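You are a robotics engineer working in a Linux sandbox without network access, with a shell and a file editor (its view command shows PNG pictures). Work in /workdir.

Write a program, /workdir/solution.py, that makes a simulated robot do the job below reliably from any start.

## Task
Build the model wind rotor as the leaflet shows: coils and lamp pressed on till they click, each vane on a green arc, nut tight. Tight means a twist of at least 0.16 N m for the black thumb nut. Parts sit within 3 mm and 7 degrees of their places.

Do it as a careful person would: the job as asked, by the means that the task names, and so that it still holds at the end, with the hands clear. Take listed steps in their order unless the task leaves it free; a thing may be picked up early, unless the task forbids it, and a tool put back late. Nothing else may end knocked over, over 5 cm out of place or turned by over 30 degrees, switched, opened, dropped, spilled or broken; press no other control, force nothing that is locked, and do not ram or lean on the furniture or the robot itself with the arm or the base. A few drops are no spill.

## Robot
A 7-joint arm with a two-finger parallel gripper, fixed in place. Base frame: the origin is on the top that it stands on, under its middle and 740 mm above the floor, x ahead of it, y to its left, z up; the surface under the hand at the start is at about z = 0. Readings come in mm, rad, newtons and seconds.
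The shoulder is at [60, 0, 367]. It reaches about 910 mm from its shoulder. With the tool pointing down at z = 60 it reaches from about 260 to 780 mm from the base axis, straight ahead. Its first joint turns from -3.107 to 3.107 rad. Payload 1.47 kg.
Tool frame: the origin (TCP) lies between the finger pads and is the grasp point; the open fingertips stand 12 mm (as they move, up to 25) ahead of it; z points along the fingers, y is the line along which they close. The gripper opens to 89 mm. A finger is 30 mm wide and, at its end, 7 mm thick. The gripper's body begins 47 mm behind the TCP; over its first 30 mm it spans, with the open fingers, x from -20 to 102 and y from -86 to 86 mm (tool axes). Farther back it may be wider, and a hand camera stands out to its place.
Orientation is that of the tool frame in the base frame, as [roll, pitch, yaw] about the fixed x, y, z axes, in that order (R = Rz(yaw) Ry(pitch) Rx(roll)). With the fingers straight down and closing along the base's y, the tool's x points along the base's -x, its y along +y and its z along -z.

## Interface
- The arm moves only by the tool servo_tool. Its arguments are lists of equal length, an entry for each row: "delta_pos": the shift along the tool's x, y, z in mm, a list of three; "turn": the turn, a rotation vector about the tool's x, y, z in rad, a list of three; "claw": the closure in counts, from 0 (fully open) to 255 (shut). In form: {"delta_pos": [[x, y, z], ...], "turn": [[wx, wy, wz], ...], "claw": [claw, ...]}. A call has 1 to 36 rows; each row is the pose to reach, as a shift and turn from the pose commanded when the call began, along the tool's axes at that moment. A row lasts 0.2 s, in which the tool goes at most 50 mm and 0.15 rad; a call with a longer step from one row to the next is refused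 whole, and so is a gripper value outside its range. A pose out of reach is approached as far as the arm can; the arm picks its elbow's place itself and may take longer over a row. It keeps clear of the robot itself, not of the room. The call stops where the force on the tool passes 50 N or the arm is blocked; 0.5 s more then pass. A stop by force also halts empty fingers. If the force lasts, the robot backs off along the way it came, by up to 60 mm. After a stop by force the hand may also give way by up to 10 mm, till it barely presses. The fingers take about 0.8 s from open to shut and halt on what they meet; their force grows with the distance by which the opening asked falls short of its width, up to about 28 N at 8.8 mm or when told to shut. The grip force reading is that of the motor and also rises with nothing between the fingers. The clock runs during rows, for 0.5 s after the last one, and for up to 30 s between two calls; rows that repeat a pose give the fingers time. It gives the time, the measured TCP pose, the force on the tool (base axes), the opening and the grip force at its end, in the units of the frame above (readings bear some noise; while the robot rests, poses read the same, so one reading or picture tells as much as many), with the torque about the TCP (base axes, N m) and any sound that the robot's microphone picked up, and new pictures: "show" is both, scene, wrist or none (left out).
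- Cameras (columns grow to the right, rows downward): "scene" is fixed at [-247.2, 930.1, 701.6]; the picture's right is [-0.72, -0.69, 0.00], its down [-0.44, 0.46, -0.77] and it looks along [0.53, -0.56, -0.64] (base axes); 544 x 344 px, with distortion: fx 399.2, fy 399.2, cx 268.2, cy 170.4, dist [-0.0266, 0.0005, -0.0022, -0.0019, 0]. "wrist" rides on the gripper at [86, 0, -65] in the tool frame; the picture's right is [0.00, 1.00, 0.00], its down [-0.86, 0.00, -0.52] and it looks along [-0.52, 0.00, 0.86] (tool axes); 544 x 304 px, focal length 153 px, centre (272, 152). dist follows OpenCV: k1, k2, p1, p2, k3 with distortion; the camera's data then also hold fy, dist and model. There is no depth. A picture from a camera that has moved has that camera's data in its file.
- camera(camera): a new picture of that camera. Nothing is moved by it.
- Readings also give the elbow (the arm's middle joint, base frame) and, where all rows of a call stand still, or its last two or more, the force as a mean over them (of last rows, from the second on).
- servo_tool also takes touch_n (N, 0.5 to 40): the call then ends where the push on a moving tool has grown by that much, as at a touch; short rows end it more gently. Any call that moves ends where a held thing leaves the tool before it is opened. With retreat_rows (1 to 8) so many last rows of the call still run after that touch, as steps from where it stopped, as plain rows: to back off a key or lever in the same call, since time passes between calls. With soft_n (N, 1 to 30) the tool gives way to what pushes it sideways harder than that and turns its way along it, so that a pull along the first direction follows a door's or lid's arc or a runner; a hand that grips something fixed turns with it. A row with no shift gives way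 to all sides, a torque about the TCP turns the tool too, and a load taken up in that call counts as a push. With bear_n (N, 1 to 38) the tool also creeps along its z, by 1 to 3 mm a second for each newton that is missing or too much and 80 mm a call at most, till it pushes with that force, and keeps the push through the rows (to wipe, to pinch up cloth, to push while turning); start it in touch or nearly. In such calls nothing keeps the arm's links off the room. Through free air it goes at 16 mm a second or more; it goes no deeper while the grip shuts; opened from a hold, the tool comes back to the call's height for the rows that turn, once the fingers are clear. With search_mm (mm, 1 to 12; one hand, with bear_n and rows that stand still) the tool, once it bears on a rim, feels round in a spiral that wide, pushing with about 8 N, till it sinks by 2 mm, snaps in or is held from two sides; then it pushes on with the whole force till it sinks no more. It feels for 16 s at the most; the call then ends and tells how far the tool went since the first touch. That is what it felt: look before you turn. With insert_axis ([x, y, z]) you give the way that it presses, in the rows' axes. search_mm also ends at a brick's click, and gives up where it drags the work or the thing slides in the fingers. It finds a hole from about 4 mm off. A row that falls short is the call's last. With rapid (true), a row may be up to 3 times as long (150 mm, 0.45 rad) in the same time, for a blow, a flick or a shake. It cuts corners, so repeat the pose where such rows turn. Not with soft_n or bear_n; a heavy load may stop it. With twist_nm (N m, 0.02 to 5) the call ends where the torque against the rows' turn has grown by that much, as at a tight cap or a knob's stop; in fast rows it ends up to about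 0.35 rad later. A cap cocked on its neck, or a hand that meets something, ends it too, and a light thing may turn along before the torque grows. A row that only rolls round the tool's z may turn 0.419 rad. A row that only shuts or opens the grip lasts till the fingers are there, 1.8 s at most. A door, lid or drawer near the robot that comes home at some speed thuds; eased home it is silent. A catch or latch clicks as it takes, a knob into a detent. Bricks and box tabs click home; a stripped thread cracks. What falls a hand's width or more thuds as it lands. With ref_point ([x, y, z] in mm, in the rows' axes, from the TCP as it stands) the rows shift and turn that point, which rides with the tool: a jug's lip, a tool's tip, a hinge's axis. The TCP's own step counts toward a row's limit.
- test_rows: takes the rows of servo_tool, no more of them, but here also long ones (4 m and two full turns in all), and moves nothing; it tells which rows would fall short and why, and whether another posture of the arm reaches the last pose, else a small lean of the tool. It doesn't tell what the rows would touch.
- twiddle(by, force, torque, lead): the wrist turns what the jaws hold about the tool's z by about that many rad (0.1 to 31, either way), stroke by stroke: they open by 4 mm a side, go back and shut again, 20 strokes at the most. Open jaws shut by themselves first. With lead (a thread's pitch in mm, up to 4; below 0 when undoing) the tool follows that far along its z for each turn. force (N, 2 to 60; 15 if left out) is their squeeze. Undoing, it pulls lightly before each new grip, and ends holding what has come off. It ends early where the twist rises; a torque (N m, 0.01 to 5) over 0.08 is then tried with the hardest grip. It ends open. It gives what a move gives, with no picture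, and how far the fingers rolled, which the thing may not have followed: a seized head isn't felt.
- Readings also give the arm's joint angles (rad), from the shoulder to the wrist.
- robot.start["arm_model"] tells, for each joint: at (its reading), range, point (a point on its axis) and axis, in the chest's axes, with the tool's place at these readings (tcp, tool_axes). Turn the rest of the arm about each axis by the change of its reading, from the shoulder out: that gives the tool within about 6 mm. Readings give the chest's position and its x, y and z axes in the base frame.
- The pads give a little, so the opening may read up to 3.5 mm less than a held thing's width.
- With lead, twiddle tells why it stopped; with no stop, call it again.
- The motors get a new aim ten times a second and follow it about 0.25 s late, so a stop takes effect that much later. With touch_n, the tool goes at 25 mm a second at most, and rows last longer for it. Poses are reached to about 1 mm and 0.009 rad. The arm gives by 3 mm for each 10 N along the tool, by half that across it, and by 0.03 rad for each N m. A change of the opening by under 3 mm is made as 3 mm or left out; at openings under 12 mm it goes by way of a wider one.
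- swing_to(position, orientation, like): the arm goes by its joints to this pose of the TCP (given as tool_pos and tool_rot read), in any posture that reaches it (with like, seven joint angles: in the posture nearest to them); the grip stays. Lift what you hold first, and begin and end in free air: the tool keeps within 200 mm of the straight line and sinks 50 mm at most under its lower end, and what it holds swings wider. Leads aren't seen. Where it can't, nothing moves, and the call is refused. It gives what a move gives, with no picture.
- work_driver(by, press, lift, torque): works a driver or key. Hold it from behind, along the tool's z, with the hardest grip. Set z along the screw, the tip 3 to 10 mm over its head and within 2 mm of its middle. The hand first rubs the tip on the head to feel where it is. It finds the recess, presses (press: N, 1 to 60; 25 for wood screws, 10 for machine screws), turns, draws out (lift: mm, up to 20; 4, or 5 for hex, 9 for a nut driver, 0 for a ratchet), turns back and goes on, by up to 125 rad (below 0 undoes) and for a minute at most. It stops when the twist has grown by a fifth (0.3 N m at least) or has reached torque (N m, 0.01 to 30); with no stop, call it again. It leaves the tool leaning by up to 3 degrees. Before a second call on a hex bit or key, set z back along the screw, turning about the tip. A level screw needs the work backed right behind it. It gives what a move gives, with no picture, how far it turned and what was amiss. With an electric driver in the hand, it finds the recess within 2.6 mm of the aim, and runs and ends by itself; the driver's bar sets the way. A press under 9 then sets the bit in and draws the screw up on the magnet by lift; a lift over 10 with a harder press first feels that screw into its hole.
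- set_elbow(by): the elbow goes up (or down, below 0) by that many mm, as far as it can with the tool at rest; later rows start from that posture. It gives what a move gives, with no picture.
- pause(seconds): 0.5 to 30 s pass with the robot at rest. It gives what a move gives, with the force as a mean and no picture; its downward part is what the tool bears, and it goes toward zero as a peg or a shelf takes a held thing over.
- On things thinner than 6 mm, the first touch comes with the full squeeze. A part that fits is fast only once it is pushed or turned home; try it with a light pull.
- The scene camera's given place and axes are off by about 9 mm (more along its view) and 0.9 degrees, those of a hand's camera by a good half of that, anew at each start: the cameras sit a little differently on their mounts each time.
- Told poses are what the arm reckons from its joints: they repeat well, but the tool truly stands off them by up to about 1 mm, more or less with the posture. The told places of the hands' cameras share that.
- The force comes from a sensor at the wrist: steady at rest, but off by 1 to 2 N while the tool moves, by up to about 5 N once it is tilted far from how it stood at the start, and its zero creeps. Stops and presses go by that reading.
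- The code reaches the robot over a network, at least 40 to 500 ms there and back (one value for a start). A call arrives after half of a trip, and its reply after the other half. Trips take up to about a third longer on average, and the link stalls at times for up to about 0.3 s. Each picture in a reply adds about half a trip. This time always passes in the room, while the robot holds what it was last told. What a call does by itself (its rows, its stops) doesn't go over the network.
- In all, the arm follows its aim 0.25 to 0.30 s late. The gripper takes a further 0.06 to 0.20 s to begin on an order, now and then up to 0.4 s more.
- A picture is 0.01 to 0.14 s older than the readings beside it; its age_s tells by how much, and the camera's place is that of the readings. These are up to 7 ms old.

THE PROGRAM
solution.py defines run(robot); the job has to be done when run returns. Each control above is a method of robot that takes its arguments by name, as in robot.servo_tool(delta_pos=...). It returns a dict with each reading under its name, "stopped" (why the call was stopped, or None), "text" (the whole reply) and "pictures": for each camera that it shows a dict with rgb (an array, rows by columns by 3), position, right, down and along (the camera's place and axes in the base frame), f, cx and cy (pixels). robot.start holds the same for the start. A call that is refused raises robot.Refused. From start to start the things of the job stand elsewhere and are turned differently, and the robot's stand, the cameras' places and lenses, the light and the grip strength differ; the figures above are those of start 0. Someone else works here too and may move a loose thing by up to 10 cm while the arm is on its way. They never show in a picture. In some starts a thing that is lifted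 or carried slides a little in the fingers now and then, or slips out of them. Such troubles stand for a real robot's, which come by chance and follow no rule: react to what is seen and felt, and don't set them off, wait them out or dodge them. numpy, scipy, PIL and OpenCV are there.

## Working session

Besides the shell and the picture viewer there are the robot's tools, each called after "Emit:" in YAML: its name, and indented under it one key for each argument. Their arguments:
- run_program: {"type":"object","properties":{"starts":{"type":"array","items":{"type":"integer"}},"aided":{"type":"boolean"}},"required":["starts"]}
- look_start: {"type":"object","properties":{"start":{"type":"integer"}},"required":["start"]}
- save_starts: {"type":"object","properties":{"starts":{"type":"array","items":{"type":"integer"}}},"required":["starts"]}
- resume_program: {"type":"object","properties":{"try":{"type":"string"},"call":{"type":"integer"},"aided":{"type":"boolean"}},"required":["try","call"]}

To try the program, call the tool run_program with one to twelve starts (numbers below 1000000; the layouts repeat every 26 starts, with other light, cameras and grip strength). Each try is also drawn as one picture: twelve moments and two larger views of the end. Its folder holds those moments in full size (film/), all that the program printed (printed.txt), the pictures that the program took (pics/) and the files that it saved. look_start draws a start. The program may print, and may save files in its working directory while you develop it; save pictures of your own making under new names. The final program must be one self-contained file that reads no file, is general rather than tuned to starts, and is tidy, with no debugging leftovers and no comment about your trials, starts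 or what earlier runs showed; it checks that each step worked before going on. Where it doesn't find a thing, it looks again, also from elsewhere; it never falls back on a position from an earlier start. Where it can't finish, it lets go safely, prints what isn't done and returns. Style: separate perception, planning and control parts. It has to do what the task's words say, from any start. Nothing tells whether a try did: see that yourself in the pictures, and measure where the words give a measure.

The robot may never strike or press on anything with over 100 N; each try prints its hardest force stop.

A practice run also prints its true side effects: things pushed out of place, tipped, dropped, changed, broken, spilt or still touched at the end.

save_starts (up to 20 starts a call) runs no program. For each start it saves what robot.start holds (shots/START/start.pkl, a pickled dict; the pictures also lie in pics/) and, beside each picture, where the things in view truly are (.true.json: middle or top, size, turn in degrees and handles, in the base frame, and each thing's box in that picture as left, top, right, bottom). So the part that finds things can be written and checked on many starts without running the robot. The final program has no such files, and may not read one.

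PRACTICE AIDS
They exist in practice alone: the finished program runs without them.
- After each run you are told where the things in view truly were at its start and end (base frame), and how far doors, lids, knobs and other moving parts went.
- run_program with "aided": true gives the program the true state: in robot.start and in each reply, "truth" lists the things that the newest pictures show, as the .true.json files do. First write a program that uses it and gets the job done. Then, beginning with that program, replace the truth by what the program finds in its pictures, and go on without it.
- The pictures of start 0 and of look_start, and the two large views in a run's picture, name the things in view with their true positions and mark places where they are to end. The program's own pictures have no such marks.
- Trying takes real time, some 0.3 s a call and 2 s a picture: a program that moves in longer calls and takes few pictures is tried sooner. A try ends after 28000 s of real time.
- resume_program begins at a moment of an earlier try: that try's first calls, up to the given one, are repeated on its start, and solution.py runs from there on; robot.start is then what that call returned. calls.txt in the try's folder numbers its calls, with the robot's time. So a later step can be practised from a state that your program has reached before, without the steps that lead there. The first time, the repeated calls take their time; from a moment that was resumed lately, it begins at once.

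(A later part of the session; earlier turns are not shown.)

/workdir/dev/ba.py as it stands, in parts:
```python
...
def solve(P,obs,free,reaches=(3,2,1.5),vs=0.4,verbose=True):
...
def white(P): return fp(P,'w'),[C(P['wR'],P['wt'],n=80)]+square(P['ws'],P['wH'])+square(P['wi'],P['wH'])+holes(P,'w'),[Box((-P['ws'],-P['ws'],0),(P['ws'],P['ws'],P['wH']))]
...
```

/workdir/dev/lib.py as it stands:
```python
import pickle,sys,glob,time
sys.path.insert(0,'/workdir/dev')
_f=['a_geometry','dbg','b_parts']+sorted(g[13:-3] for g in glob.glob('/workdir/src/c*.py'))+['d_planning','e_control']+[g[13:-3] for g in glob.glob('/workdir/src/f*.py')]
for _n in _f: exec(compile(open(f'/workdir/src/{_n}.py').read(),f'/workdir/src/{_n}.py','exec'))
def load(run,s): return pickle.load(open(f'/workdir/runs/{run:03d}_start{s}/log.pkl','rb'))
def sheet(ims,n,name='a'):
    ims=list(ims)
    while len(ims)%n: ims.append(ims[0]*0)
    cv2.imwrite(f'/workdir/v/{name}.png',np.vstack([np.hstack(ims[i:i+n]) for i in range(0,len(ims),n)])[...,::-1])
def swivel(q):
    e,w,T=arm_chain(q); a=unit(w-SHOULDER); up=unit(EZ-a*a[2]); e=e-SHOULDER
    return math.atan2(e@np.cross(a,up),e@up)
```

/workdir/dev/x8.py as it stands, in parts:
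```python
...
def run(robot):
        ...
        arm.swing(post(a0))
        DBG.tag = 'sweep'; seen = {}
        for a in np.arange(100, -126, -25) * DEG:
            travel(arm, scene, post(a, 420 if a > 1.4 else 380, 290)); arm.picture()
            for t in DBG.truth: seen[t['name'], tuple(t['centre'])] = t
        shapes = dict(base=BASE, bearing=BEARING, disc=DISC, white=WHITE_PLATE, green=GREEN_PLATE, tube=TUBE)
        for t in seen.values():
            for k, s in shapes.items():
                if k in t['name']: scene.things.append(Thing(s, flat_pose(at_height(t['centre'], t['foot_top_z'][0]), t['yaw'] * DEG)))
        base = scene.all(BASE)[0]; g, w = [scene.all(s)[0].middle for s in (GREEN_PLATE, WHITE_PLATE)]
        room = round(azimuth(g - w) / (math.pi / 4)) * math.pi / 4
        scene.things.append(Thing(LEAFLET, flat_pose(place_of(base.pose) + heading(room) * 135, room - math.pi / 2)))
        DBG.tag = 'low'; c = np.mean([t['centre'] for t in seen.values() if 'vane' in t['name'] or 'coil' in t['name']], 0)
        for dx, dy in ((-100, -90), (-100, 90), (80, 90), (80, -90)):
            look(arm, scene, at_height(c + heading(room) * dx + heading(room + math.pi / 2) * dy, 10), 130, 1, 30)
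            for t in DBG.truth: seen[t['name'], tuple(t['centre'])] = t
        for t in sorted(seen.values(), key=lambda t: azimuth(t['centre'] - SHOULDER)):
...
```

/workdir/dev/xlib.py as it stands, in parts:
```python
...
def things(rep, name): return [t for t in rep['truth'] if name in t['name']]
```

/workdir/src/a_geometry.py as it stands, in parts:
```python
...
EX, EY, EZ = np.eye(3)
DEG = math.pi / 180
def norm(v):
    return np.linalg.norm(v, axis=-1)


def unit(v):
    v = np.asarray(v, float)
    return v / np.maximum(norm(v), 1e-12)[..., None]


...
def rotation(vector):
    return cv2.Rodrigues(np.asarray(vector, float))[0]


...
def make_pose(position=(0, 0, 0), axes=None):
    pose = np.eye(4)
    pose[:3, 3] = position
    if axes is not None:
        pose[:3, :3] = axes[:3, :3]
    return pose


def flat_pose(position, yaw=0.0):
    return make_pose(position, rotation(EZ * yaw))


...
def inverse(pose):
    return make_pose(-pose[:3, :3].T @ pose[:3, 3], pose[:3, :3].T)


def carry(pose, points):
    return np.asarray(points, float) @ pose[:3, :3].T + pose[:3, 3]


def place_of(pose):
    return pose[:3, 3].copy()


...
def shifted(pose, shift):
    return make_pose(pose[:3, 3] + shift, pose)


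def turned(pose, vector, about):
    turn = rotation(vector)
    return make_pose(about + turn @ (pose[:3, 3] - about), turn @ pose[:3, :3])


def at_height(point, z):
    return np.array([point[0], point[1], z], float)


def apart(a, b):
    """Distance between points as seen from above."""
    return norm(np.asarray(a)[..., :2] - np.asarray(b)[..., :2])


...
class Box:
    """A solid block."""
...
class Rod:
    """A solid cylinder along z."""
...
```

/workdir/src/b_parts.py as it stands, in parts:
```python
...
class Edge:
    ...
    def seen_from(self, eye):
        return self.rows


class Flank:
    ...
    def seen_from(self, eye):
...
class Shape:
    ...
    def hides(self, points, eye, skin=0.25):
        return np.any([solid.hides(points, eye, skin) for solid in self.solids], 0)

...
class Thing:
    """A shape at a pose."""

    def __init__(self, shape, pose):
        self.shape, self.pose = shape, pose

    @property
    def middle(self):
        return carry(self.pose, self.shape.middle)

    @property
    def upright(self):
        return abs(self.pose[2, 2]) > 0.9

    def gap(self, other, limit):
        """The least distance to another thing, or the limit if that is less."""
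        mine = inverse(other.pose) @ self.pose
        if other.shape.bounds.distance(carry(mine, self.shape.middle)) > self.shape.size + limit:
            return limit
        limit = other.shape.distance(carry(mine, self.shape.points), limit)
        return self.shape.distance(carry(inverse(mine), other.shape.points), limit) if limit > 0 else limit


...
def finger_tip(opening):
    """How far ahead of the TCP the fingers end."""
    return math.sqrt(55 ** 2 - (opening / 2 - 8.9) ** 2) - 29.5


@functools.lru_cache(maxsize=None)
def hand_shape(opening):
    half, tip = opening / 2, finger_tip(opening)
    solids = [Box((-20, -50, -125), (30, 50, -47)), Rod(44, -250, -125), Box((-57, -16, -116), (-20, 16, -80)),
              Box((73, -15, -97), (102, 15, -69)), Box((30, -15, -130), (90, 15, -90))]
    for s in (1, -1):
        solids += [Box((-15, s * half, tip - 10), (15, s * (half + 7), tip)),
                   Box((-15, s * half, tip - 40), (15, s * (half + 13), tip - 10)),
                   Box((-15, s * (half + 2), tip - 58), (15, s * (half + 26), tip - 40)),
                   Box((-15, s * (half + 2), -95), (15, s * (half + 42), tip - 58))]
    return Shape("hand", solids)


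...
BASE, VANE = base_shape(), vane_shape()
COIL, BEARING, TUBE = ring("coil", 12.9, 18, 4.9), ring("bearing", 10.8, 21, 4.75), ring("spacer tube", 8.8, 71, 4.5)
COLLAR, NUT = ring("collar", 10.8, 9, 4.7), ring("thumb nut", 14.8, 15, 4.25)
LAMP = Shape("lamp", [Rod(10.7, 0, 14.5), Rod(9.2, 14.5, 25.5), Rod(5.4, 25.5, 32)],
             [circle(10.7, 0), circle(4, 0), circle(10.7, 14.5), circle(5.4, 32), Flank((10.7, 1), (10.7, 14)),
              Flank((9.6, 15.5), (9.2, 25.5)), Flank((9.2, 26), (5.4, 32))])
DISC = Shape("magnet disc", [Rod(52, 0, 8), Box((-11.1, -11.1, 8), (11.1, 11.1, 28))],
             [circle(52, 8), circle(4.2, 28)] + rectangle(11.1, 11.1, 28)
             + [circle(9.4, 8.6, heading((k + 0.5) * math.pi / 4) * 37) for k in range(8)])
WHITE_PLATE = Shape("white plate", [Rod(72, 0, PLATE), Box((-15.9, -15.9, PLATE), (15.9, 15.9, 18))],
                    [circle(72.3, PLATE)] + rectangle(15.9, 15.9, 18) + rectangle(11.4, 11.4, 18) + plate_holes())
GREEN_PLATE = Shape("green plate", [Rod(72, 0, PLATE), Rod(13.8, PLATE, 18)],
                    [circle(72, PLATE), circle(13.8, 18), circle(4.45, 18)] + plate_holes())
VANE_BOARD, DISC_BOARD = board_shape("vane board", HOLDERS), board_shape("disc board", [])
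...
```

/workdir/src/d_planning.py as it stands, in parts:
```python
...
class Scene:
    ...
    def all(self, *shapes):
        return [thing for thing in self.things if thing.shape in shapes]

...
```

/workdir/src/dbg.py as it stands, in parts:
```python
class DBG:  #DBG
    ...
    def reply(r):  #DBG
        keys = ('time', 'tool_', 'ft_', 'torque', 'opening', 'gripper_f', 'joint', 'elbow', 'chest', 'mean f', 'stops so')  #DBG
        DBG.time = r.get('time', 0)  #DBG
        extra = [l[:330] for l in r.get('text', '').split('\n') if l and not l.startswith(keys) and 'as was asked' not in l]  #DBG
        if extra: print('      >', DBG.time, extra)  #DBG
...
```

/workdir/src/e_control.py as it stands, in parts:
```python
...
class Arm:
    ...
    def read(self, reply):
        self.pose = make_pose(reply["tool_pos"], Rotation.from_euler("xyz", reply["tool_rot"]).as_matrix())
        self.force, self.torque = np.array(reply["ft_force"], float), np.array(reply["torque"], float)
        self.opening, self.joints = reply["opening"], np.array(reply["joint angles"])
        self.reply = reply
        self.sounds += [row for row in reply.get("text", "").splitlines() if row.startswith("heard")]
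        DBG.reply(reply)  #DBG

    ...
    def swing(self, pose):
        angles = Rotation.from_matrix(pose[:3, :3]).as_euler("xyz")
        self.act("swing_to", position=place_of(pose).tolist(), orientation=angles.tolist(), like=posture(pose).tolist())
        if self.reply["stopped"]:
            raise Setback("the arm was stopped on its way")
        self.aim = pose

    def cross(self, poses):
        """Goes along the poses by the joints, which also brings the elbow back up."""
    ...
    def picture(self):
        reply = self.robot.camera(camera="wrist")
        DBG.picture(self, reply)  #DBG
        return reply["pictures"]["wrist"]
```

Emit:
run_program:
  starts: [26,27,29,31,34,37,38,43]
  aided: true

```text
start 26: the program ran to its end; ended at 135 s after 100 calls; force stops 0; side effects: none; picture: runs/012_start26/film.png
truly, at the start (base frame, mm): rotor base middle [327.0, 267.0, 92.0], turned -4.0 degrees; brass bearing middle [262.0, 701.0, 17.0], turned 134.0 degrees; black magnet disc middle [305.0, -91.0, 20.0], turned -87.0 degrees; white rotor plate middle [223.0, 28.0, 15.0], turned -87.0 degrees; green rotor plate middle [375.0, 35.0, 15.0], turned -87.0 degrees; spacer tube middle [398.0, -136.0, 41.0], turned 166.0 degrees; red collar middle [268.0, 659.0, 11.0], turned 167.0 degrees; rotor vane middle [329.0, 715.0, 18.0], turned 74.0 degrees; rotor vane middle [394.0, 447.0, 18.0], turned 27.0 degrees; rotor vane middle [477.0, 725.0, 15.0], turned -91.0 degrees; rotor vane middle [435.0, 601.0, 18.0], turned -94.0 degrees; copper coil middle [91.0, 649.0, 9.0], turned 85.0 degrees; copper coil middle [214.0, 672.0, 15.0], turned 37.0 degrees; copper coil middle [183.0, 566.0, 15.0], turned 12.0 degrees; copper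 coil middle [200.0, 505.0, 15.0], turned 90.0 degrees; yellow signal lamp middle [286.0, 479.0, 16.0], turned 86.0 degrees
truly, at the end (base frame, mm): rotor base middle [327.0, 267.0, 92.0], turned -4.0 degrees; brass bearing middle [262.0, 701.0, 17.0], turned 134.0 degrees; black magnet disc middle [305.0, -91.0, 20.0], turned -87.0 degrees; white rotor plate middle [223.0, 28.0, 15.0], turned -87.0 degrees; green rotor plate middle [375.0, 35.0, 15.0], turned -87.0 degrees; spacer tube middle [398.0, -136.0, 41.0], turned 166.0 degrees; red collar middle [268.0, 659.0, 11.0], turned 167.0 degrees; rotor vane middle [329.0, 715.0, 18.0], turned 74.0 degrees; rotor vane middle [394.0, 447.0, 18.0], turned 27.0 degrees; rotor vane middle [477.0, 725.0, 15.0], turned -91.0 degrees; rotor vane middle [435.0, 601.0, 18.0], turned -94.0 degrees; copper coil middle [91.0, 649.0, 9.0], turned 85.0 degrees; copper coil middle [214.0, 672.0, 15.0], turned 37.0 degrees; copper coil middle [183.0, 566.0, 15.0], turned 12.0 degrees; copper coil middle [200.0, 505.0, 15.0], turned 90.0 degrees; yellow signal lamp middle [286.0, 479.0, 16.0], turned 86.0 degrees
no route [219.47 512.7  140.  ]
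no route [211.93 499.13 140.  ]
no route [219.22 528.23 140.  ]
[0.16 0.01 0.15 0.01 0.05 0.01 0.03 0.96 1.53 0.8  0.28 0.36 0.34]

start 27: the program ran to its end; ended at 130 s after 102 calls; force stops 0; side effects: none; picture: runs/012_start27/film.png
truly, at the start (base frame, mm): rotor base middle [309.0, 13.0, 92.0], turned 60.0 degrees; brass bearing middle [265.0, 435.0, 17.0], turned -90.0 degrees; black magnet disc middle [301.0, -348.0, 20.0], turned -92.0 degrees; white rotor plate middle [230.0, -222.0, 15.0], turned -92.0 degrees; green rotor plate middle [382.0, -228.0, 15.0], turned -92.0 degrees; spacer tube middle [430.0, -333.0, 41.0], turned 69.0 degrees; red collar middle [265.0, 375.0, 11.0], turned -90.0 degrees; rotor vane middle [312.0, 499.0, 17.0], turned 165.0 degrees; rotor vane middle [418.0, 342.0, 16.0], turned -61.0 degrees; rotor vane middle [395.0, 490.0, 15.0], turned -64.0 degrees; rotor vane middle [272.0, 221.0, 13.0], turned -90.0 degrees; copper coil middle [39.0, 363.0, 9.0], turned 118.0 degrees; copper coil middle [207.0, 417.0, 15.0], turned -103.0 degrees; copper coil middle [178.0, 247.0, 15.0], turned 129.0 degrees; copper coil middle [81.0, 288.0, 9.0], turned -145.0 degrees; yellow signal lamp middle [381.0, 199.0, 10.0], turned 78.0 degrees
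truly, at the end (base frame, mm): rotor base middle [309.0, 13.0, 92.0], turned 60.0 degrees; brass bearing middle [265.0, 435.0, 17.0], turned -90.0 degrees; white rotor plate middle [230.0, -222.0, 15.0], turned -92.0 degrees; green rotor plate middle [382.0, -228.0, 15.0], turned -92.0 degrees; spacer tube middle [430.0, -333.0, 41.0], turned 69.0 degrees; red collar middle [265.0, 375.0, 11.0], turned -90.0 degrees; rotor vane middle [312.0, 499.0, 17.0], turned 165.0 degrees; rotor vane middle [418.0, 342.0, 16.0], turned -61.0 degrees; rotor vane middle [395.0, 490.0, 15.0], turned -64.0 degrees; rotor vane middle [272.0, 221.0, 13.0], turned -90.0 degrees; copper coil middle [39.0, 363.0, 9.0], turned 118.0 degrees; copper coil middle [207.0, 417.0, 15.0], turned -103.0 degrees; copper coil middle [178.0, 247.0, 15.0], turned 129.0 degrees; copper coil middle [81.0, 288.0, 9.0], turned -145.0 degrees; yellow signal lamp middle [381.0, 199.0, 10.0], turned 78.0 degrees; black thumb nut middle [438.0, 228.0, 14.0], turned 125.0 degrees
[0.1  0.01 0.09 0.01 0.04 0.01 0.03 1.46 1.58 0.7  0.31 0.35 0.34]

start 29: the program ran to its end; ended at 113 s after 100 calls; force stops 0; side effects: none; picture: runs/012_start29/film.png
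truly, at the start (base frame, mm): rotor base middle [350.0, 31.0, 92.0], turned -85.0 degrees; brass bearing middle [265.0, 435.0, 17.0], turned -90.0 degrees; black magnet disc middle [312.0, -366.0, 20.0], turned -88.0 degrees; white rotor plate middle [232.0, -246.0, 15.0], turned -88.0 degrees; green rotor plate middle [384.0, -240.0, 15.0], turned -88.0 degrees; spacer tube middle [440.0, -335.0, 41.0], turned -180.0 degrees; red collar middle [281.0, 378.0, 11.0], turned 83.0 degrees; rotor vane middle [472.0, 406.0, 13.0], turned 179.0 degrees; rotor vane middle [244.0, 246.0, 18.0], turned 64.0 degrees; rotor vane middle [335.0, 478.0, 20.0], turned -171.0 degrees; rotor vane middle [349.0, 288.0, 24.0], turned -79.0 degrees; copper coil middle [50.0, 407.0, 9.0], turned -156.0 degrees; copper coil middle [184.0, 351.0, 15.0], turned 180.0 degrees; copper coil middle [181.0, 238.0, 15.0], turned -34.0 degrees; copper coil middle [31.0, 228.0, 9.0], turned 132.0 degrees; yellow signal lamp middle [243.0, 179.0, 10.0], turned 17.0 degrees
truly, at the end (base frame, mm): rotor base middle [350.0, 31.0, 92.0], turned -85.0 degrees; brass bearing middle [265.0, 435.0, 17.0], turned -90.0 degrees; black magnet disc middle [312.0, -366.0, 20.0], turned -88.0 degrees; white rotor plate middle [232.0, -246.0, 15.0], turned -88.0 degrees; green rotor plate middle [384.0, -240.0, 15.0], turned -88.0 degrees; spacer tube middle [440.0, -335.0, 41.0], turned -180.0 degrees; red collar middle [281.0, 378.0, 11.0], turned 83.0 degrees; rotor vane middle [472.0, 406.0, 13.0], turned 179.0 degrees; rotor vane middle [244.0, 246.0, 18.0], turned 64.0 degrees; rotor vane middle [335.0, 478.0, 20.0], turned -171.0 degrees; rotor vane middle [349.0, 288.0, 24.0], turned -79.0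 degrees; copper coil middle [50.0, 407.0, 9.0], turned -156.0 degrees; copper coil middle [184.0, 351.0, 15.0], turned 180.0 degrees; copper coil middle [181.0, 238.0, 15.0], turned -34.0 degrees; copper coil middle [31.0, 228.0, 9.0], turned 132.0 degrees; yellow signal lamp middle [243.0, 179.0, 10.0], turned 17.0 degrees
[0.11 0.01 0.11 0.01 0.05 0.01 0.04 1.61 1.2  0.8  0.36 0.35 0.24]

start 31: the program ran to its end; ended at 110 s after 102 calls; force stops 0; side effects: none; picture: runs/012_start31/film.png
truly, at the start (base frame, mm): rotor base middle [299.0, 40.0, 92.0], turned 94.0 degrees; brass bearing middle [215.0, 435.0, 17.0], turned -90.0 degrees; black magnet disc middle [234.0, -343.0, 20.0], turned -93.0 degrees; white rotor plate middle [166.0, -216.0, 15.0], turned -93.0 degrees; green rotor plate middle [318.0, -225.0, 15.0], turned -93.0 degrees; spacer tube middle [378.0, -327.0, 41.0], turned -79.0 degrees; red collar middle [213.0, 375.0, 11.0], turned -91.0 degrees; rotor vane middle [255.0, 358.0, 16.0], turned 19.0 degrees; rotor vane middle [386.0, 346.0, 18.0], turned -93.0 degrees; rotor vane middle [235.0, 486.0, 19.0], turned -159.0 degrees; rotor vane middle [406.0, 253.0, 19.0], turned -53.0 degrees; copper coil middle [79.0, 371.0, 9.0], turned -132.0 degrees; copper coil middle [150.0, 356.0, 15.0], turned 158.0 degrees; copper coil middle [148.0, 300.0, 15.0], turned 78.0 degrees; copper coil middle [10.0, 247.0, 9.0], turned 146.0 degrees; yellow signal lamp middle [258.0, 234.0, 16.0], turned -20.0 degrees
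truly, at the end (base frame, mm): rotor base middle [299.0, 40.0, 92.0], turned 94.0 degrees; brass bearing middle [215.0, 435.0, 17.0], turned -90.0 degrees; white rotor plate middle [166.0, -216.0, 15.0], turned -93.0 degrees; green rotor plate middle [318.0, -225.0, 15.0], turned -93.0 degrees; spacer tube middle [378.0, -327.0, 41.0], turned -79.0 degrees; red collar middle [213.0, 375.0, 11.0], turned -91.0 degrees; rotor vane middle [255.0, 358.0, 16.0], turned 19.0 degrees; rotor vane middle [386.0, 346.0, 18.0], turned -93.0 degrees; rotor vane middle [235.0, 486.0, 19.0], turned -159.0 degrees; rotor vane middle [406.0, 253.0, 19.0], turned -53.0 degrees; copper coil middle [79.0, 371.0, 9.0], turned -132.0 degrees; copper coil middle [150.0, 356.0, 15.0], turned 158.0 degrees; copper coil middle [148.0, 300.0, 15.0], turned 78.0 degrees; copper coil middle [10.0, 247.0, 9.0], turned 146.0 degrees; yellow signal lamp middle [258.0, 234.0, 16.0], turned -20.0 degrees; vane board middle [265.0, 345.0, 7.0], turned -90.0 degrees
[0.14 0.01 0.13 0.01 0.07 0.01 0.04 1.55 1.1  0.8  0.25 0.35 0.4 ]

start 34: the program ran to its end; ended at 98 s after 94 calls; force stops 0; side effects: none; picture: runs/012_start34/film.png
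truly, at the start (base frame, mm): rotor base middle [261.0, -327.0, 92.0], turned 54.0 degrees; brass bearing middle [704.0, -280.0, 17.0], turned -145.0 degrees; black magnet disc middle [-112.0, -297.0, 20.0], turned -178.0 degrees; white rotor plate middle [8.0, -216.0, 15.0], turned -178.0 degrees; green rotor plate middle [14.0, -368.0, 15.0], turned -178.0 degrees; spacer tube middle [-153.0, -424.0, 41.0], turned 44.0 degrees; red collar middle [625.0, -265.0, 11.0], turned -180.0 degrees; rotor vane middle [742.0, -376.0, 18.0], turned 98.0 degrees; rotor vane middle [428.0, -430.0, 16.0], turned 89.0 degrees; rotor vane middle [714.0, -490.0, 15.0], turned 76.0 degrees; rotor vane middle [480.0, -432.0, 28.0], turned -23.0 degrees; copper coil middle [605.0, -69.0, 9.0], turned -26.0 degrees; copper coil middle [708.0, -196.0, 15.0], turned 108.0 degrees; copper coil middle [530.0, -84.0, 9.0], turned -65.0 degrees; copper coil middle [478.0, -88.0, 9.0], turned -154.0 degrees; yellow signal lamp middle [479.0, -249.0, 16.0], turned 159.0 degrees
truly, at the end (base frame, mm): rotor base middle [261.0, -327.0, 92.0], turned 54.0 degrees; brass bearing middle [704.0, -280.0, 17.0], turned -145.0 degrees; white rotor plate middle [8.0, -216.0, 15.0], turned -178.0 degrees; green rotor plate middle [14.0, -368.0, 15.0], turned -178.0 degrees; spacer tube middle [-153.0, -424.0, 41.0], turned 44.0 degrees; red collar middle [625.0, -265.0, 11.0], turned 180.0 degrees; rotor vane middle [826.0, -400.0, 10.0], turned 96.0 degrees; rotor vane middle [428.0, -430.0, 16.0], turned 89.0 degrees; rotor vane middle [714.0, -490.0, 15.0], turned 76.0 degrees; rotor vane middle [480.0, -432.0, 28.0], turned -23.0 degrees; copper coil middle [605.0, -69.0, 9.0], turned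 -26.0 degrees; copper coil middle [708.0, -196.0, 15.0], turned 108.0 degrees; copper coil middle [530.0, -84.0, 9.0], turned -65.0 degrees; copper coil middle [478.0, -88.0, 9.0], turned -154.0 degrees; yellow signal lamp middle [479.0, -249.0, 16.0], turned 159.0 degrees; black thumb nut middle [576.0, -298.0, 14.0], turned -27.0 degrees
[0.09 0.01 0.1  0.02 0.05 0.02 0.04 1.16 1.1  0.9  0.39 0.31 0.26]

start 37: the program ran to its end; ended at 114 s after 91 calls; force stops 0; side effects: none; picture: runs/012_start37/film.png
truly, at the start (base frame, mm): rotor base middle [313.0, -180.0, 92.0], turned -153.0 degrees; brass bearing middle [530.0, 155.0, 17.0], turned -135.0 degrees; black magnet disc middle [17.0, -417.0, 20.0], turned -130.0 degrees; white rotor plate middle [38.0, -274.0, 15.0], turned -130.0 degrees; green rotor plate middle [154.0, -371.0, 15.0], turned -130.0 degrees; spacer tube middle [98.0, -488.0, 41.0], turned -27.0 degrees; red collar middle [488.0, 113.0, 11.0], turned -135.0 degrees; rotor vane middle [597.0, -83.0, 15.0], turned 150.0 degrees; rotor vane middle [413.0, 7.0, 18.0], turned 103.0 degrees; rotor vane middle [665.0, 119.0, 15.0], turned -93.0 degrees; rotor vane middle [496.0, -149.0, 17.0], turned 155.0 degrees; copper coil middle [418.0, 101.0, 15.0], turned 159.0 degrees; copper coil middle [394.0, 245.0, 9.0], turned 34.0 degrees; copper coil middle [341.0, 86.0, 15.0], turned -21.0 degrees; copper coil middle [319.0, 25.0, 9.0], turned -157.0 degrees; yellow signal lamp middle [420.0, -75.0, 10.0], turned -143.0 degrees
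truly, at the end (base frame, mm): rotor base middle [313.0, -180.0, 92.0], turned -153.0 degrees; brass bearing middle [530.0, 155.0, 17.0], turned -135.0 degrees; black magnet disc middle [17.0, -417.0, 20.0], turned -130.0 degrees; white rotor plate middle [38.0, -274.0, 15.0], turned -130.0 degrees; green rotor plate middle [154.0, -371.0, 15.0], turned -130.0 degrees; red collar middle [488.0, 113.0, 11.0], turned -135.0 degrees; rotor vane middle [597.0, -83.0, 15.0], turned 150.0 degrees; rotor vane middle [413.0, 7.0, 18.0], turned 103.0 degrees; rotor vane middle [665.0, 119.0, 15.0], turned -93.0 degrees; rotor vane middle [496.0, -149.0, 17.0], turned 155.0 degrees; copper coil middle [418.0, 101.0, 15.0], turned 159.0 degrees; copper coil middle [394.0, 245.0, 9.0], turned 34.0 degrees; yellow signal lamp middle [420.0, -75.0, 10.0], turned -143.0 degrees; black thumb nut middle [496.0, 61.0, 14.0], turned 113.0 degrees; vane board middle [502.0, 57.0, 7.0], turned -135.0 degrees
[0.07 0.01 0.07 0.01 0.05 0.01 0.04 1.35 1.02 0.9  0.38 0.29 0.3 ]

start 38: the program ran to its end; ended at 132 s after 101 calls; force stops 0; side effects: none; picture: runs/012_start38/film.png
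truly, at the start (base frame, mm): rotor base middle [346.0, 132.0, 92.0], turned -84.0 degrees; brass bearing middle [265.0, 535.0, 17.0], turned -90.0 degrees; black magnet disc middle [293.0, -271.0, 20.0], turned -82.0 degrees; white rotor plate middle [201.0, -160.0, 15.0], turned -82.0 degrees; green rotor plate middle [351.0, -139.0, 15.0], turned -82.0 degrees; spacer tube middle [385.0, -287.0, 41.0], turned -161.0 degrees; red collar middle [265.0, 475.0, 11.0], turned -90.0 degrees; rotor vane middle [493.0, 399.0, 17.0], turned 71.0 degrees; rotor vane middle [331.0, 298.0, 18.0], turned -20.0 degrees; rotor vane middle [466.0, 552.0, 15.0], turned -170.0 degrees; rotor vane middle [232.0, 183.0, 10.0], turned 172.0 degrees; copper coil middle [56.0, 457.0, 9.0], turned -3.0 degrees; copper coil middle [110.0, 484.0, 9.0], turned 155.0 degrees; copper coil middle [177.0, 344.0, 15.0], turned -88.0 degrees; copper coil middle [53.0, 357.0, 9.0], turned 69.0 degrees; yellow signal lamp middle [338.0, 430.0, 17.0], turned -79.0 degrees
truly, at the end (base frame, mm): rotor base middle [346.0, 132.0, 92.0], turned -84.0 degrees; brass bearing middle [265.0, 535.0, 17.0], turned -90.0 degrees; black magnet disc middle [293.0, -271.0, 20.0], turned -82.0 degrees; white rotor plate middle [201.0, -160.0, 15.0], turned -82.0 degrees; green rotor plate middle [351.0, -139.0, 15.0], turned -82.0 degrees; spacer tube middle [385.0, -287.0, 41.0], turned -161.0 degrees; red collar middle [265.0, 475.0, 11.0], turned -90.0 degrees; rotor vane middle [493.0, 399.0, 17.0], turned 71.0 degrees; rotor vane middle [331.0, 298.0, 18.0], turned -20.0 degrees; rotor vane middle [466.0, 552.0, 15.0], turned -170.0 degrees; rotor vane middle [232.0, 183.0, 10.0], turned 172.0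 degrees; copper coil middle [56.0, 457.0, 9.0], turned -3.0 degrees; copper coil middle [110.0, 484.0, 9.0], turned 155.0 degrees; copper coil middle [177.0, 344.0, 15.0], turned -88.0 degrees; copper coil middle [53.0, 357.0, 9.0], turned 69.0 degrees; yellow signal lamp middle [338.0, 430.0, 17.0], turned -79.0 degrees
[0.15 0.01 0.15 0.01 0.06 0.01 0.05 1.8  1.2  0.7  0.41 0.34 0.3 ]

start 43: the program ran to its end; ended at 146 s after 95 calls; force stops 0; side effects: none; picture: runs/012_start43/film.png
truly, at the start (base frame, mm): rotor base middle [374.0, 81.0, 92.0], turned -89.0 degrees; brass bearing middle [265.0, 485.0, 17.0], turned -90.0 degrees; black magnet disc middle [300.0, -267.0, 20.0], turned -80.0 degrees; white rotor plate middle [205.0, -158.0, 15.0], turned -80.0 degrees; green rotor plate middle [354.0, -133.0, 15.0], turned -80.0 degrees; spacer tube middle [411.0, -266.0, 41.0], turned -80.0 degrees; red collar middle [265.0, 425.0, 11.0], turned -90.0 degrees; rotor vane middle [353.0, 514.0, 20.0], turned 48.0 degrees; rotor vane middle [388.0, 427.0, 17.0], turned 6.0 degrees; rotor vane middle [397.0, 560.0, 15.0], turned -47.0 degrees; rotor vane middle [277.0, 327.0, 16.0], turned 111.0 degrees; copper coil middle [56.0, 426.0, 9.0], turned 33.0 degrees; copper coil middle [188.0, 458.0, 15.0], turned 14.0 degrees; copper coil middle [124.0, 302.0, 9.0], turned -161.0 degrees; copper coil middle [68.0, 326.0, 9.0], turned -124.0 degrees; yellow signal lamp middle [437.0, 219.0, 11.0], turned 85.0 degrees
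truly, at the end (base frame, mm): rotor base middle [374.0, 81.0, 92.0], turned -89.0 degrees; brass bearing middle [265.0, 485.0, 17.0], turned -90.0 degrees; black magnet disc middle [300.0, -267.0, 20.0], turned -80.0 degrees; white rotor plate middle [205.0, -158.0, 15.0], turned -80.0 degrees; green rotor plate middle [354.0, -133.0, 15.0], turned -80.0 degrees; spacer tube middle [411.0, -266.0, 41.0], turned -80.0 degrees; red collar middle [265.0, 425.0, 11.0], turned -90.0 degrees; rotor vane middle [353.0, 514.0, 20.0], turned 48.0 degrees; rotor vane middle [388.0, 427.0, 17.0], turned 6.0 degrees; rotor vane middle [397.0, 560.0, 15.0], turned -47.0 degrees; rotor vane middle [277.0, 327.0, 16.0], turned 111.0 degrees; copper coil middle [56.0, 426.0, 9.0], turned 33.0 degrees; copper coil middle [188.0, 458.0, 15.0], turned 14.0 degrees; copper coil middle [124.0, 302.0, 9.0], turned -161.0 degrees; copper coil middle [68.0, 326.0, 9.0], turned -124.0 degrees; yellow signal lamp middle [437.0, 219.0, 11.0], turned 85.0 degrees
[0.13 0.01 0.13 0.01 0.1  0.01 0.07 1.87 1.6  0.7  0.32 0.44 0.36]
```

```bash
cd /workdir
cat > src/c_perception.py <<'E'


# ======================================================================================
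# Perception: pictures, and the fit of a model's edges to them
# ======================================================================================

# How far a pose may give, along and about the base's x, y and z.
FLAT = np.array([30, 30, 0.01, 1e-4, 1e-4, 0.5])
LEVEL = np.array([30, 30, 10, 1e-4, 1e-4, 0.5])
FREE = np.array([30, 30, 10, 0.5, 0.5, 0.5])


def sample(image, uv):
    flat = np.zeros((-(-uv.size // 2048) * 1024 + 1024, 2), np.float32)
    flat[:uv.size // 2] = uv.reshape(-1, 2)
    values = cv2.remap(image, flat.reshape(-1, 1024, 2), None, cv2.INTER_CUBIC, borderMode=cv2.BORDER_REPLICATE)
    return values.reshape(len(flat), -1)[:uv.size // 2].reshape(uv.shape[:-1] + image.shape[2:])


def told_pose(picture):
    axes = np.column_stack([picture[key] for key in ("right", "down", "along")])
    return make_pose(picture["position"], Rotation.from_matrix(axes).as_matrix())


class Camera:
    """The hand camera: its told place on the tool, how it truly sits off that, and its white."""

    def __init__(self, picture, tool):
        self.mount, self.error, self.white = inverse(tool) @ told_pose(picture), np.zeros(6), None


class View:
    """One picture of the hand camera."""

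    def __init__(self, camera, picture, opening):
        self.camera, self.hand, self.told = camera, hand_shape(round(opening)), told_pose(picture)
        self.tool = self.told @ inverse(camera.mount)
        self.rgb = picture["rgb"].astype(np.float32)
        self.focal, self.centre = picture["f"], np.array([picture["cx"], picture["cy"]]) - 0.5

    @property
    def pose(self):
        return self.told @ make_pose(self.camera.error[:3], rotation(self.camera.error[3:]))

    @property
    def eye(self):
        return place_of(self.pose)

    def project(self, points):
        local = carry(inverse(self.pose), points)
        return local[..., :2] / local[..., 2:].clip(1e-3) * self.focal + self.centre

    def shows(self, points, others=()):
        """Which points lie in the picture, hidden neither by the hand nor by the other things."""
        seen = np.all(np.abs(self.project(points) - self.centre) < self.centre - 3, 1)
        for thing, skin in [(Thing(self.hand, self.tool), -1.5)] + [(thing, -0.5) for thing in others]:
            into = inverse(thing.pose)
            if seen.any():
                seen[seen] = ~thing.shape.hides(carry(into, points[seen]), carry(into, self.lens), skin)
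        return seen

    @property
    def lens(self):
        return carry(self.pose, 0 * EZ)

    def outline(self, thing, others=()):
        """The thing's edge points in sight: their places, their outward ways in the picture, their cues."""
        eye = carry(inverse(thing.pose), self.eye)
        pieces = [edge.seen_from(eye) for edge in thing.shape.edges]
        cues = np.repeat([edge.cue for edge in thing.shape.edges], [len(piece) for piece in pieces])
        local = np.concatenate(pieces)
        points, (tangents, outward) = carry(thing.pose, local[:, 0]), (local[:, 1:] @ thing.pose[:3, :3].T).swapaxes(0, 1)
        uv = self.project(points)
        normals = unit(self.project(points + 0.1 * tangents) - uv)[:, ::-1] * [1, -1]
        normals *= np.sign(((self.project(points + 0.1 * outward) - uv) * normals).sum(1))[:, None]
        seen = ~thing.shape.hides(local[:, 0], eye) & self.shows(points, others)
        return points[seen], normals[seen], cues[seen]

    def nearest_edges(self, points, normals, cues, reach):
        """For each point, how many pixels outward the best edge within reach lies, and its strength."""
        offsets = np.arange(-reach - 0.75, reach + 0.76, 0.25)
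        uv = self.project(points)[:, None] + normals[:, None] * offsets[:, None]
        sideways = (normals[:, ::-1] * [0.6, -0.6])[:, None]
        profile = sum(sample(self.rgb, uv + k * sideways) for k in (-1, 0, 1)) / 3
        strength = edge_strength(profile[:, :-4], profile[:, 4:], cues[:, None])
        before, here, after = strength[:, :-2], strength[:, 1:-1], strength[:, 2:]
        offsets = offsets[3:-3] + 0.125 * (before - after) / np.minimum(before - 2 * here + after, -1e-6)
        peaks = here * ((here >= before) & (here >= after))
        best = np.arange(len(points)), (peaks / (1 + (offsets / reach) ** 2)).argmax(1)
        return offsets[best].clip(-reach, reach), peaks[best].clip(0, 1)


def edge_strength(inner, outer, cues):
    """About 1 where the colours on the two sides make a clear edge of the cue's kind."""
    step = (outer - inner) / (6 + 0.06 * (outer + inner).mean(-1, keepdims=True))
    return np.choose(cues, [norm(step) / 1.7, step.mean(-1), -step.mean(-1), step @ [1.2, -0.9, 0]])


def fit(things, views, give, reaches=(3, 2, 1.5), others=(), calibrate=False):
    """Moves the things, and if asked the camera's error, till the edges lie on those of the views."""
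    camera = views[0].camera
    stiffness = 1 / np.concatenate([np.tile(give, len(things)), [6] * 3 + [0.012] * 3]) ** 2
    moved = np.concatenate([np.zeros(6 * len(things)), camera.error * calibrate])
    for reach in reaches:
        rows, misses, trust = [], [], []
        for (k, thing), view in itertools.product(enumerate(things), views):
            points, normals, cues = view.outline(thing, others)
            offsets, strength = view.nearest_edges(points, normals, cues, reach)
            axes, rays = view.pose[:3, :3], carry(inverse(view.pose), points)
            slope = np.column_stack([normals, -(normals * rays[:, :2]).sum(1) / rays[:, 2]]) * view.focal / rays[:, 2:]
            row = np.zeros((len(points), len(moved)))
            row[:, 6 * k:6 * k + 6] = np.hstack([slope @ axes.T, np.cross(points - thing.middle, slope @ axes.T)])
            row[:, -6:] = -np.hstack([slope, np.cross(rays, slope)]) * calibrate
            rows.append(row), misses.append(offsets), trust.append(strength ** 2)
        rows, misses, trust = map(np.concatenate, (rows, misses, trust))
        step = np.zeros(len(moved))
        for spread in reach * np.array([1, 0.5, 0.35, 0.3]):
            weighted = rows.T * trust / (1 + ((misses - rows @ step) / spread) ** 2) ** 2
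            step = np.linalg.solve(weighted @ rows + np.diag(stiffness), weighted @ misses - stiffness * moved)
        moved += step
        camera.error += step[-6:]
        for thing, change in zip(things, step.reshape(-1, 6)):
            thing.pose = shifted(turned(thing.pose, change[3:], thing.middle), change[:3])


def agreement(thing, view, others=()):
    """The share of the thing's edges in sight that the picture bears out."""
    points, normals, cues = view.outline(thing, others)
    offsets, strength = view.nearest_edges(points, normals, cues, 1.5)
    return (strength * np.exp(-(offsets / 0.8) ** 2)).sum() / (len(points) + 3)
E
cat >> dev/lib.py <<'E'
SETS=[(11,s) for s in (2,6,16,25)]+[(12,s) for s in (26,27,29,31,34,37,38,43)]
SH=dict(base=BASE,bearing=BEARING,magnet=DISC,white=WHITE_PLATE,green=GREEN_PLATE,tube=TUBE,collar=COLLAR,coil=COIL,nut=NUT,lamp=LAMP); SH['rotor vane']=VANE; SH['vane board']=VANE_BOARD
def shape_of(name):
    for k,s in SH.items():
        if k in name: return s
def getviews(run,s):
    L=load(run,s); cam=Camera(L[0],L[0]['pose']); V=[]
    for i,l in enumerate(L):
        v=View(cam,l,l['opening']); v.tag=l['tag']; v.truth=l['truth']; v.i=i; V.append(v)
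    return cam,V
def truths(V):
    T={}
    for v in V:
        for t in v.truth or []: T.setdefault((t['name'],tuple(t['centre'])),t)
    return list(T.values())
def flat_thing(t): return Thing(shape_of(t['name']),flat_pose(at_height(t['centre'],t['foot_top_z'][0]),t['yaw']*DEG))
def crop(v,thing,size=200,label='',dots=True,pad=5,others=(),gamma=.7):
    u=v.project(carry(thing.pose,thing.shape.points)); lo,hi=u.min(0).clip(0,544)-pad,u.max(0).clip(0,[544,304])+pad; c=(lo+hi)/2; s=size/(hi-lo).max()
    im=cv2.warpAffine(v.rgb,np.array([[s,0,size/2-s*c[0]],[0,s,size/2-s*c[1]]]),(size,size),flags=cv2.INTER_CUBIC)
    im=(255*(im.clip(0,255)/255.)**gamma).astype('u1')
    if dots:
        for p in v.project(v.outline(thing,others)[0]):
            x,y=np.round((p-c)*s+size/2).astype(int)
            if 0<=x<size and 0<=y<size: im[y:y+1+(size>250),x:x+1+(size>250)]=(255,0,255)
    cv2.putText(im,label,(2,12),0,.4,(255,255,0)); return im
E
python3 - <<'E'
s=open('/workdir/src/c_perception.py').read()
s=s.replace('''    @property
    def lens(self):
        return carry(self.pose, 0 * EZ)

''','').replace('self.lens','self.eye').replace("hand_shape(round(opening)), told","hand_shape(round(opening), False), told")
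open('/workdir/src/c_perception.py','w').write(s)
s=open('/workdir/src/b_parts.py').read()
s=s.replace('''def hand_shape(opening):
    half, tip = opening / 2, finger_tip(opening)
    solids = [Box((-20, -50, -125), (30, 50, -47)), Rod(44, -250, -125), Box((-57, -16, -116), (-20, 16, -80)),
              Box((73, -15, -97), (102, 15, -69)), Box((30, -15, -130), (90, 15, -90))]
''','''def hand_shape(opening, whole=True):
    """The whole hand, or what its own camera sees of it."""
    half, tip = opening / 2, finger_tip(opening)
    solids = [Box((-20, -50, -125), (30, 50, -47))]
    if whole:
        solids += [Rod(44, -250, -125), Box((-57, -16, -116), (-20, 16, -80)),
                   Box((73, -15, -97), (102, 15, -62)), Box((30, -15, -130), (90, 15, -90))]
''')
open('/workdir/src/b_parts.py','w').write(s)
E
cat > dev/t1.py <<'E'
exec(open('/workdir/dev/lib.py').read())
out={}; ims=[]
for run,s in SETS:
    cam,V=getviews(run,s); T=truths(V); t0=time.time()
    P=[flat_thing(t) for t in T if shape_of(t['name']) in (GREEN_PLATE,WHITE_PLATE,DISC)]
    sw=[v for v in V if v.tag=='sweep' and apart(v.eye,P[0].middle)<330]
    fit(P,sw,FLAT,(6,5,4,3,2),calibrate=True); e1=cam.error.copy()
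    cl=[v for v in V if 'green' in v.tag]
    fit(P,sw+cl,FLAT,(5,4,3,2,1.5),calibrate=True)
    k=[1,1,1,57.3,57.3,57.3]; g=[p for p in P if p.shape is GREEN_PLATE][0]
    print(s,e1*k,cam.error*k,np.array([agreement(g,v) for v in cl]),'%.1fs'%(time.time()-t0))
    out[s]=cam.error; ims.append(crop(cl[0],g,260))
pickle.dump(out,open('/workdir/dev/cal.pkl','wb')); sheet(ims,6)
E
python3 dev/t1.py
```

```text
2 [-4.44  4.35 -6.59 -0.19  0.68  0.51] [-2.19  5.98 -4.47 -0.01  0.14  0.4 ] [0.66 0.64 0.7  0.53 0.55] 0.4s
6 [ 8.02 -2.24  1.25 -0.11  0.05  0.02] [ 8.15 -2.21  2.52 -0.04 -0.07 -0.08] [0.78 0.76 0.78 0.82 0.85] 0.5s
16 [-1.65 -4.14  4.1  -0.08 -0.28  0.06] [-1.72 -5.99  4.06 -0.22 -0.29 -0.18] [0.78 0.78 0.78 0.76 0.77] 0.4s
25 [ 4.36 -0.34 -4.18 -0.01  0.27  0.27] [ 1.66 -3.37 -5.98 -0.04  0.6  -0.08] [0.79 0.86 0.75 0.74] 0.3s
26 [-5.91  2.67 -6.76 -0.21  0.04  0.25] [-4.15  3.25 -5.83 -0.16 -0.19  0.28] [0.75 0.83 0.74 0.67 0.68] 0.4s
27 [ 0.84 -0.56  7.53  0.05  0.28 -0.18] [1.6  2.23 9.46 0.13 0.03 0.11] [0.79 0.74 0.73 0.75 0.76] 0.4s
29 [ 0.07 -1.25 -5.25 -0.18 -0.33 -0.57] [-0.65  1.32 -3.56 -0.02 -0.04 -0.68] [0.73 0.77 0.84 0.77 0.77] 0.4s
31 [-3.87  2.52 -8.28 -0.09  0.48  0.61] [-1.24  0.91 -8.05 -0.18  0.17  0.32] [0.75 0.77 0.74 0.57 0.62] 0.4s
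34 [  2.64   8.06 -11.02  -0.14  -0.04  -0.22] [  1.01   6.13 -11.73  -0.01   0.13  -0.63] [0.79 0.85 0.82 0.79 0.79] 0.3s
37 [-2.87 -1.25  3.71 -0.19 -0.27 -0.01] [-2.68 -0.13  4.4  -0.17 -0.18 -0.15] [0.8  0.8  0.77 0.83 0.81] 0.5s
38 [-3.85  1.11  2.46  0.11  0.46  0.13] [-2.13 -1.16  2.18  0.16  0.37 -0.3 ] [0.74 0.8  0.76 0.62 0.7 ] 0.4s
43 [-0.6  -2.12  4.18  0.06 -0.27 -0.22] [ 0.08 -3.47  4.29  0.07 -0.31 -0.43] [0.76 0.81 0.77 0.79 0.79] 0.4s
```

```bash
cd /workdir && cat > dev/t2.py <<'E'
exec(open('/workdir/dev/lib.py').read())
cal=pickle.load(open('/workdir/dev/cal.pkl','rb')); ims=[]
for run,s in SETS:
    cam,V=getviews(run,s); cam.error=cal[s]; T=truths(V)
    c=np.mean([t['centre'] for t in T if 'rotor vane' in t['name'] or 'coil' in t['name']],0)
    g=np.arange(-300,300,1.5); X=np.stack(np.broadcast_arrays(c[0]+g[None],c[1]-g[:,None],19.),-1).reshape(-1,3)
    acc=np.zeros((len(X),3)); W=np.zeros(len(X))+1e-9
    for v in V:
        if v.tag!='sweep': continue
        w=v.shows(X)*np.abs(unit(X-v.eye)[:,2])**10; acc+=sample(v.rgb,v.project(X))*w[:,None]; W+=w
    ims.append((255*((acc/W[:,None]).clip(0,255)/255)**.8).astype('u1').reshape(len(g),len(g),3))
sheet(ims,4)
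E
time python3 dev/t2.py
```

```text
real	0m12.206s
user	0m23.345s
sys	0m0.615s
```

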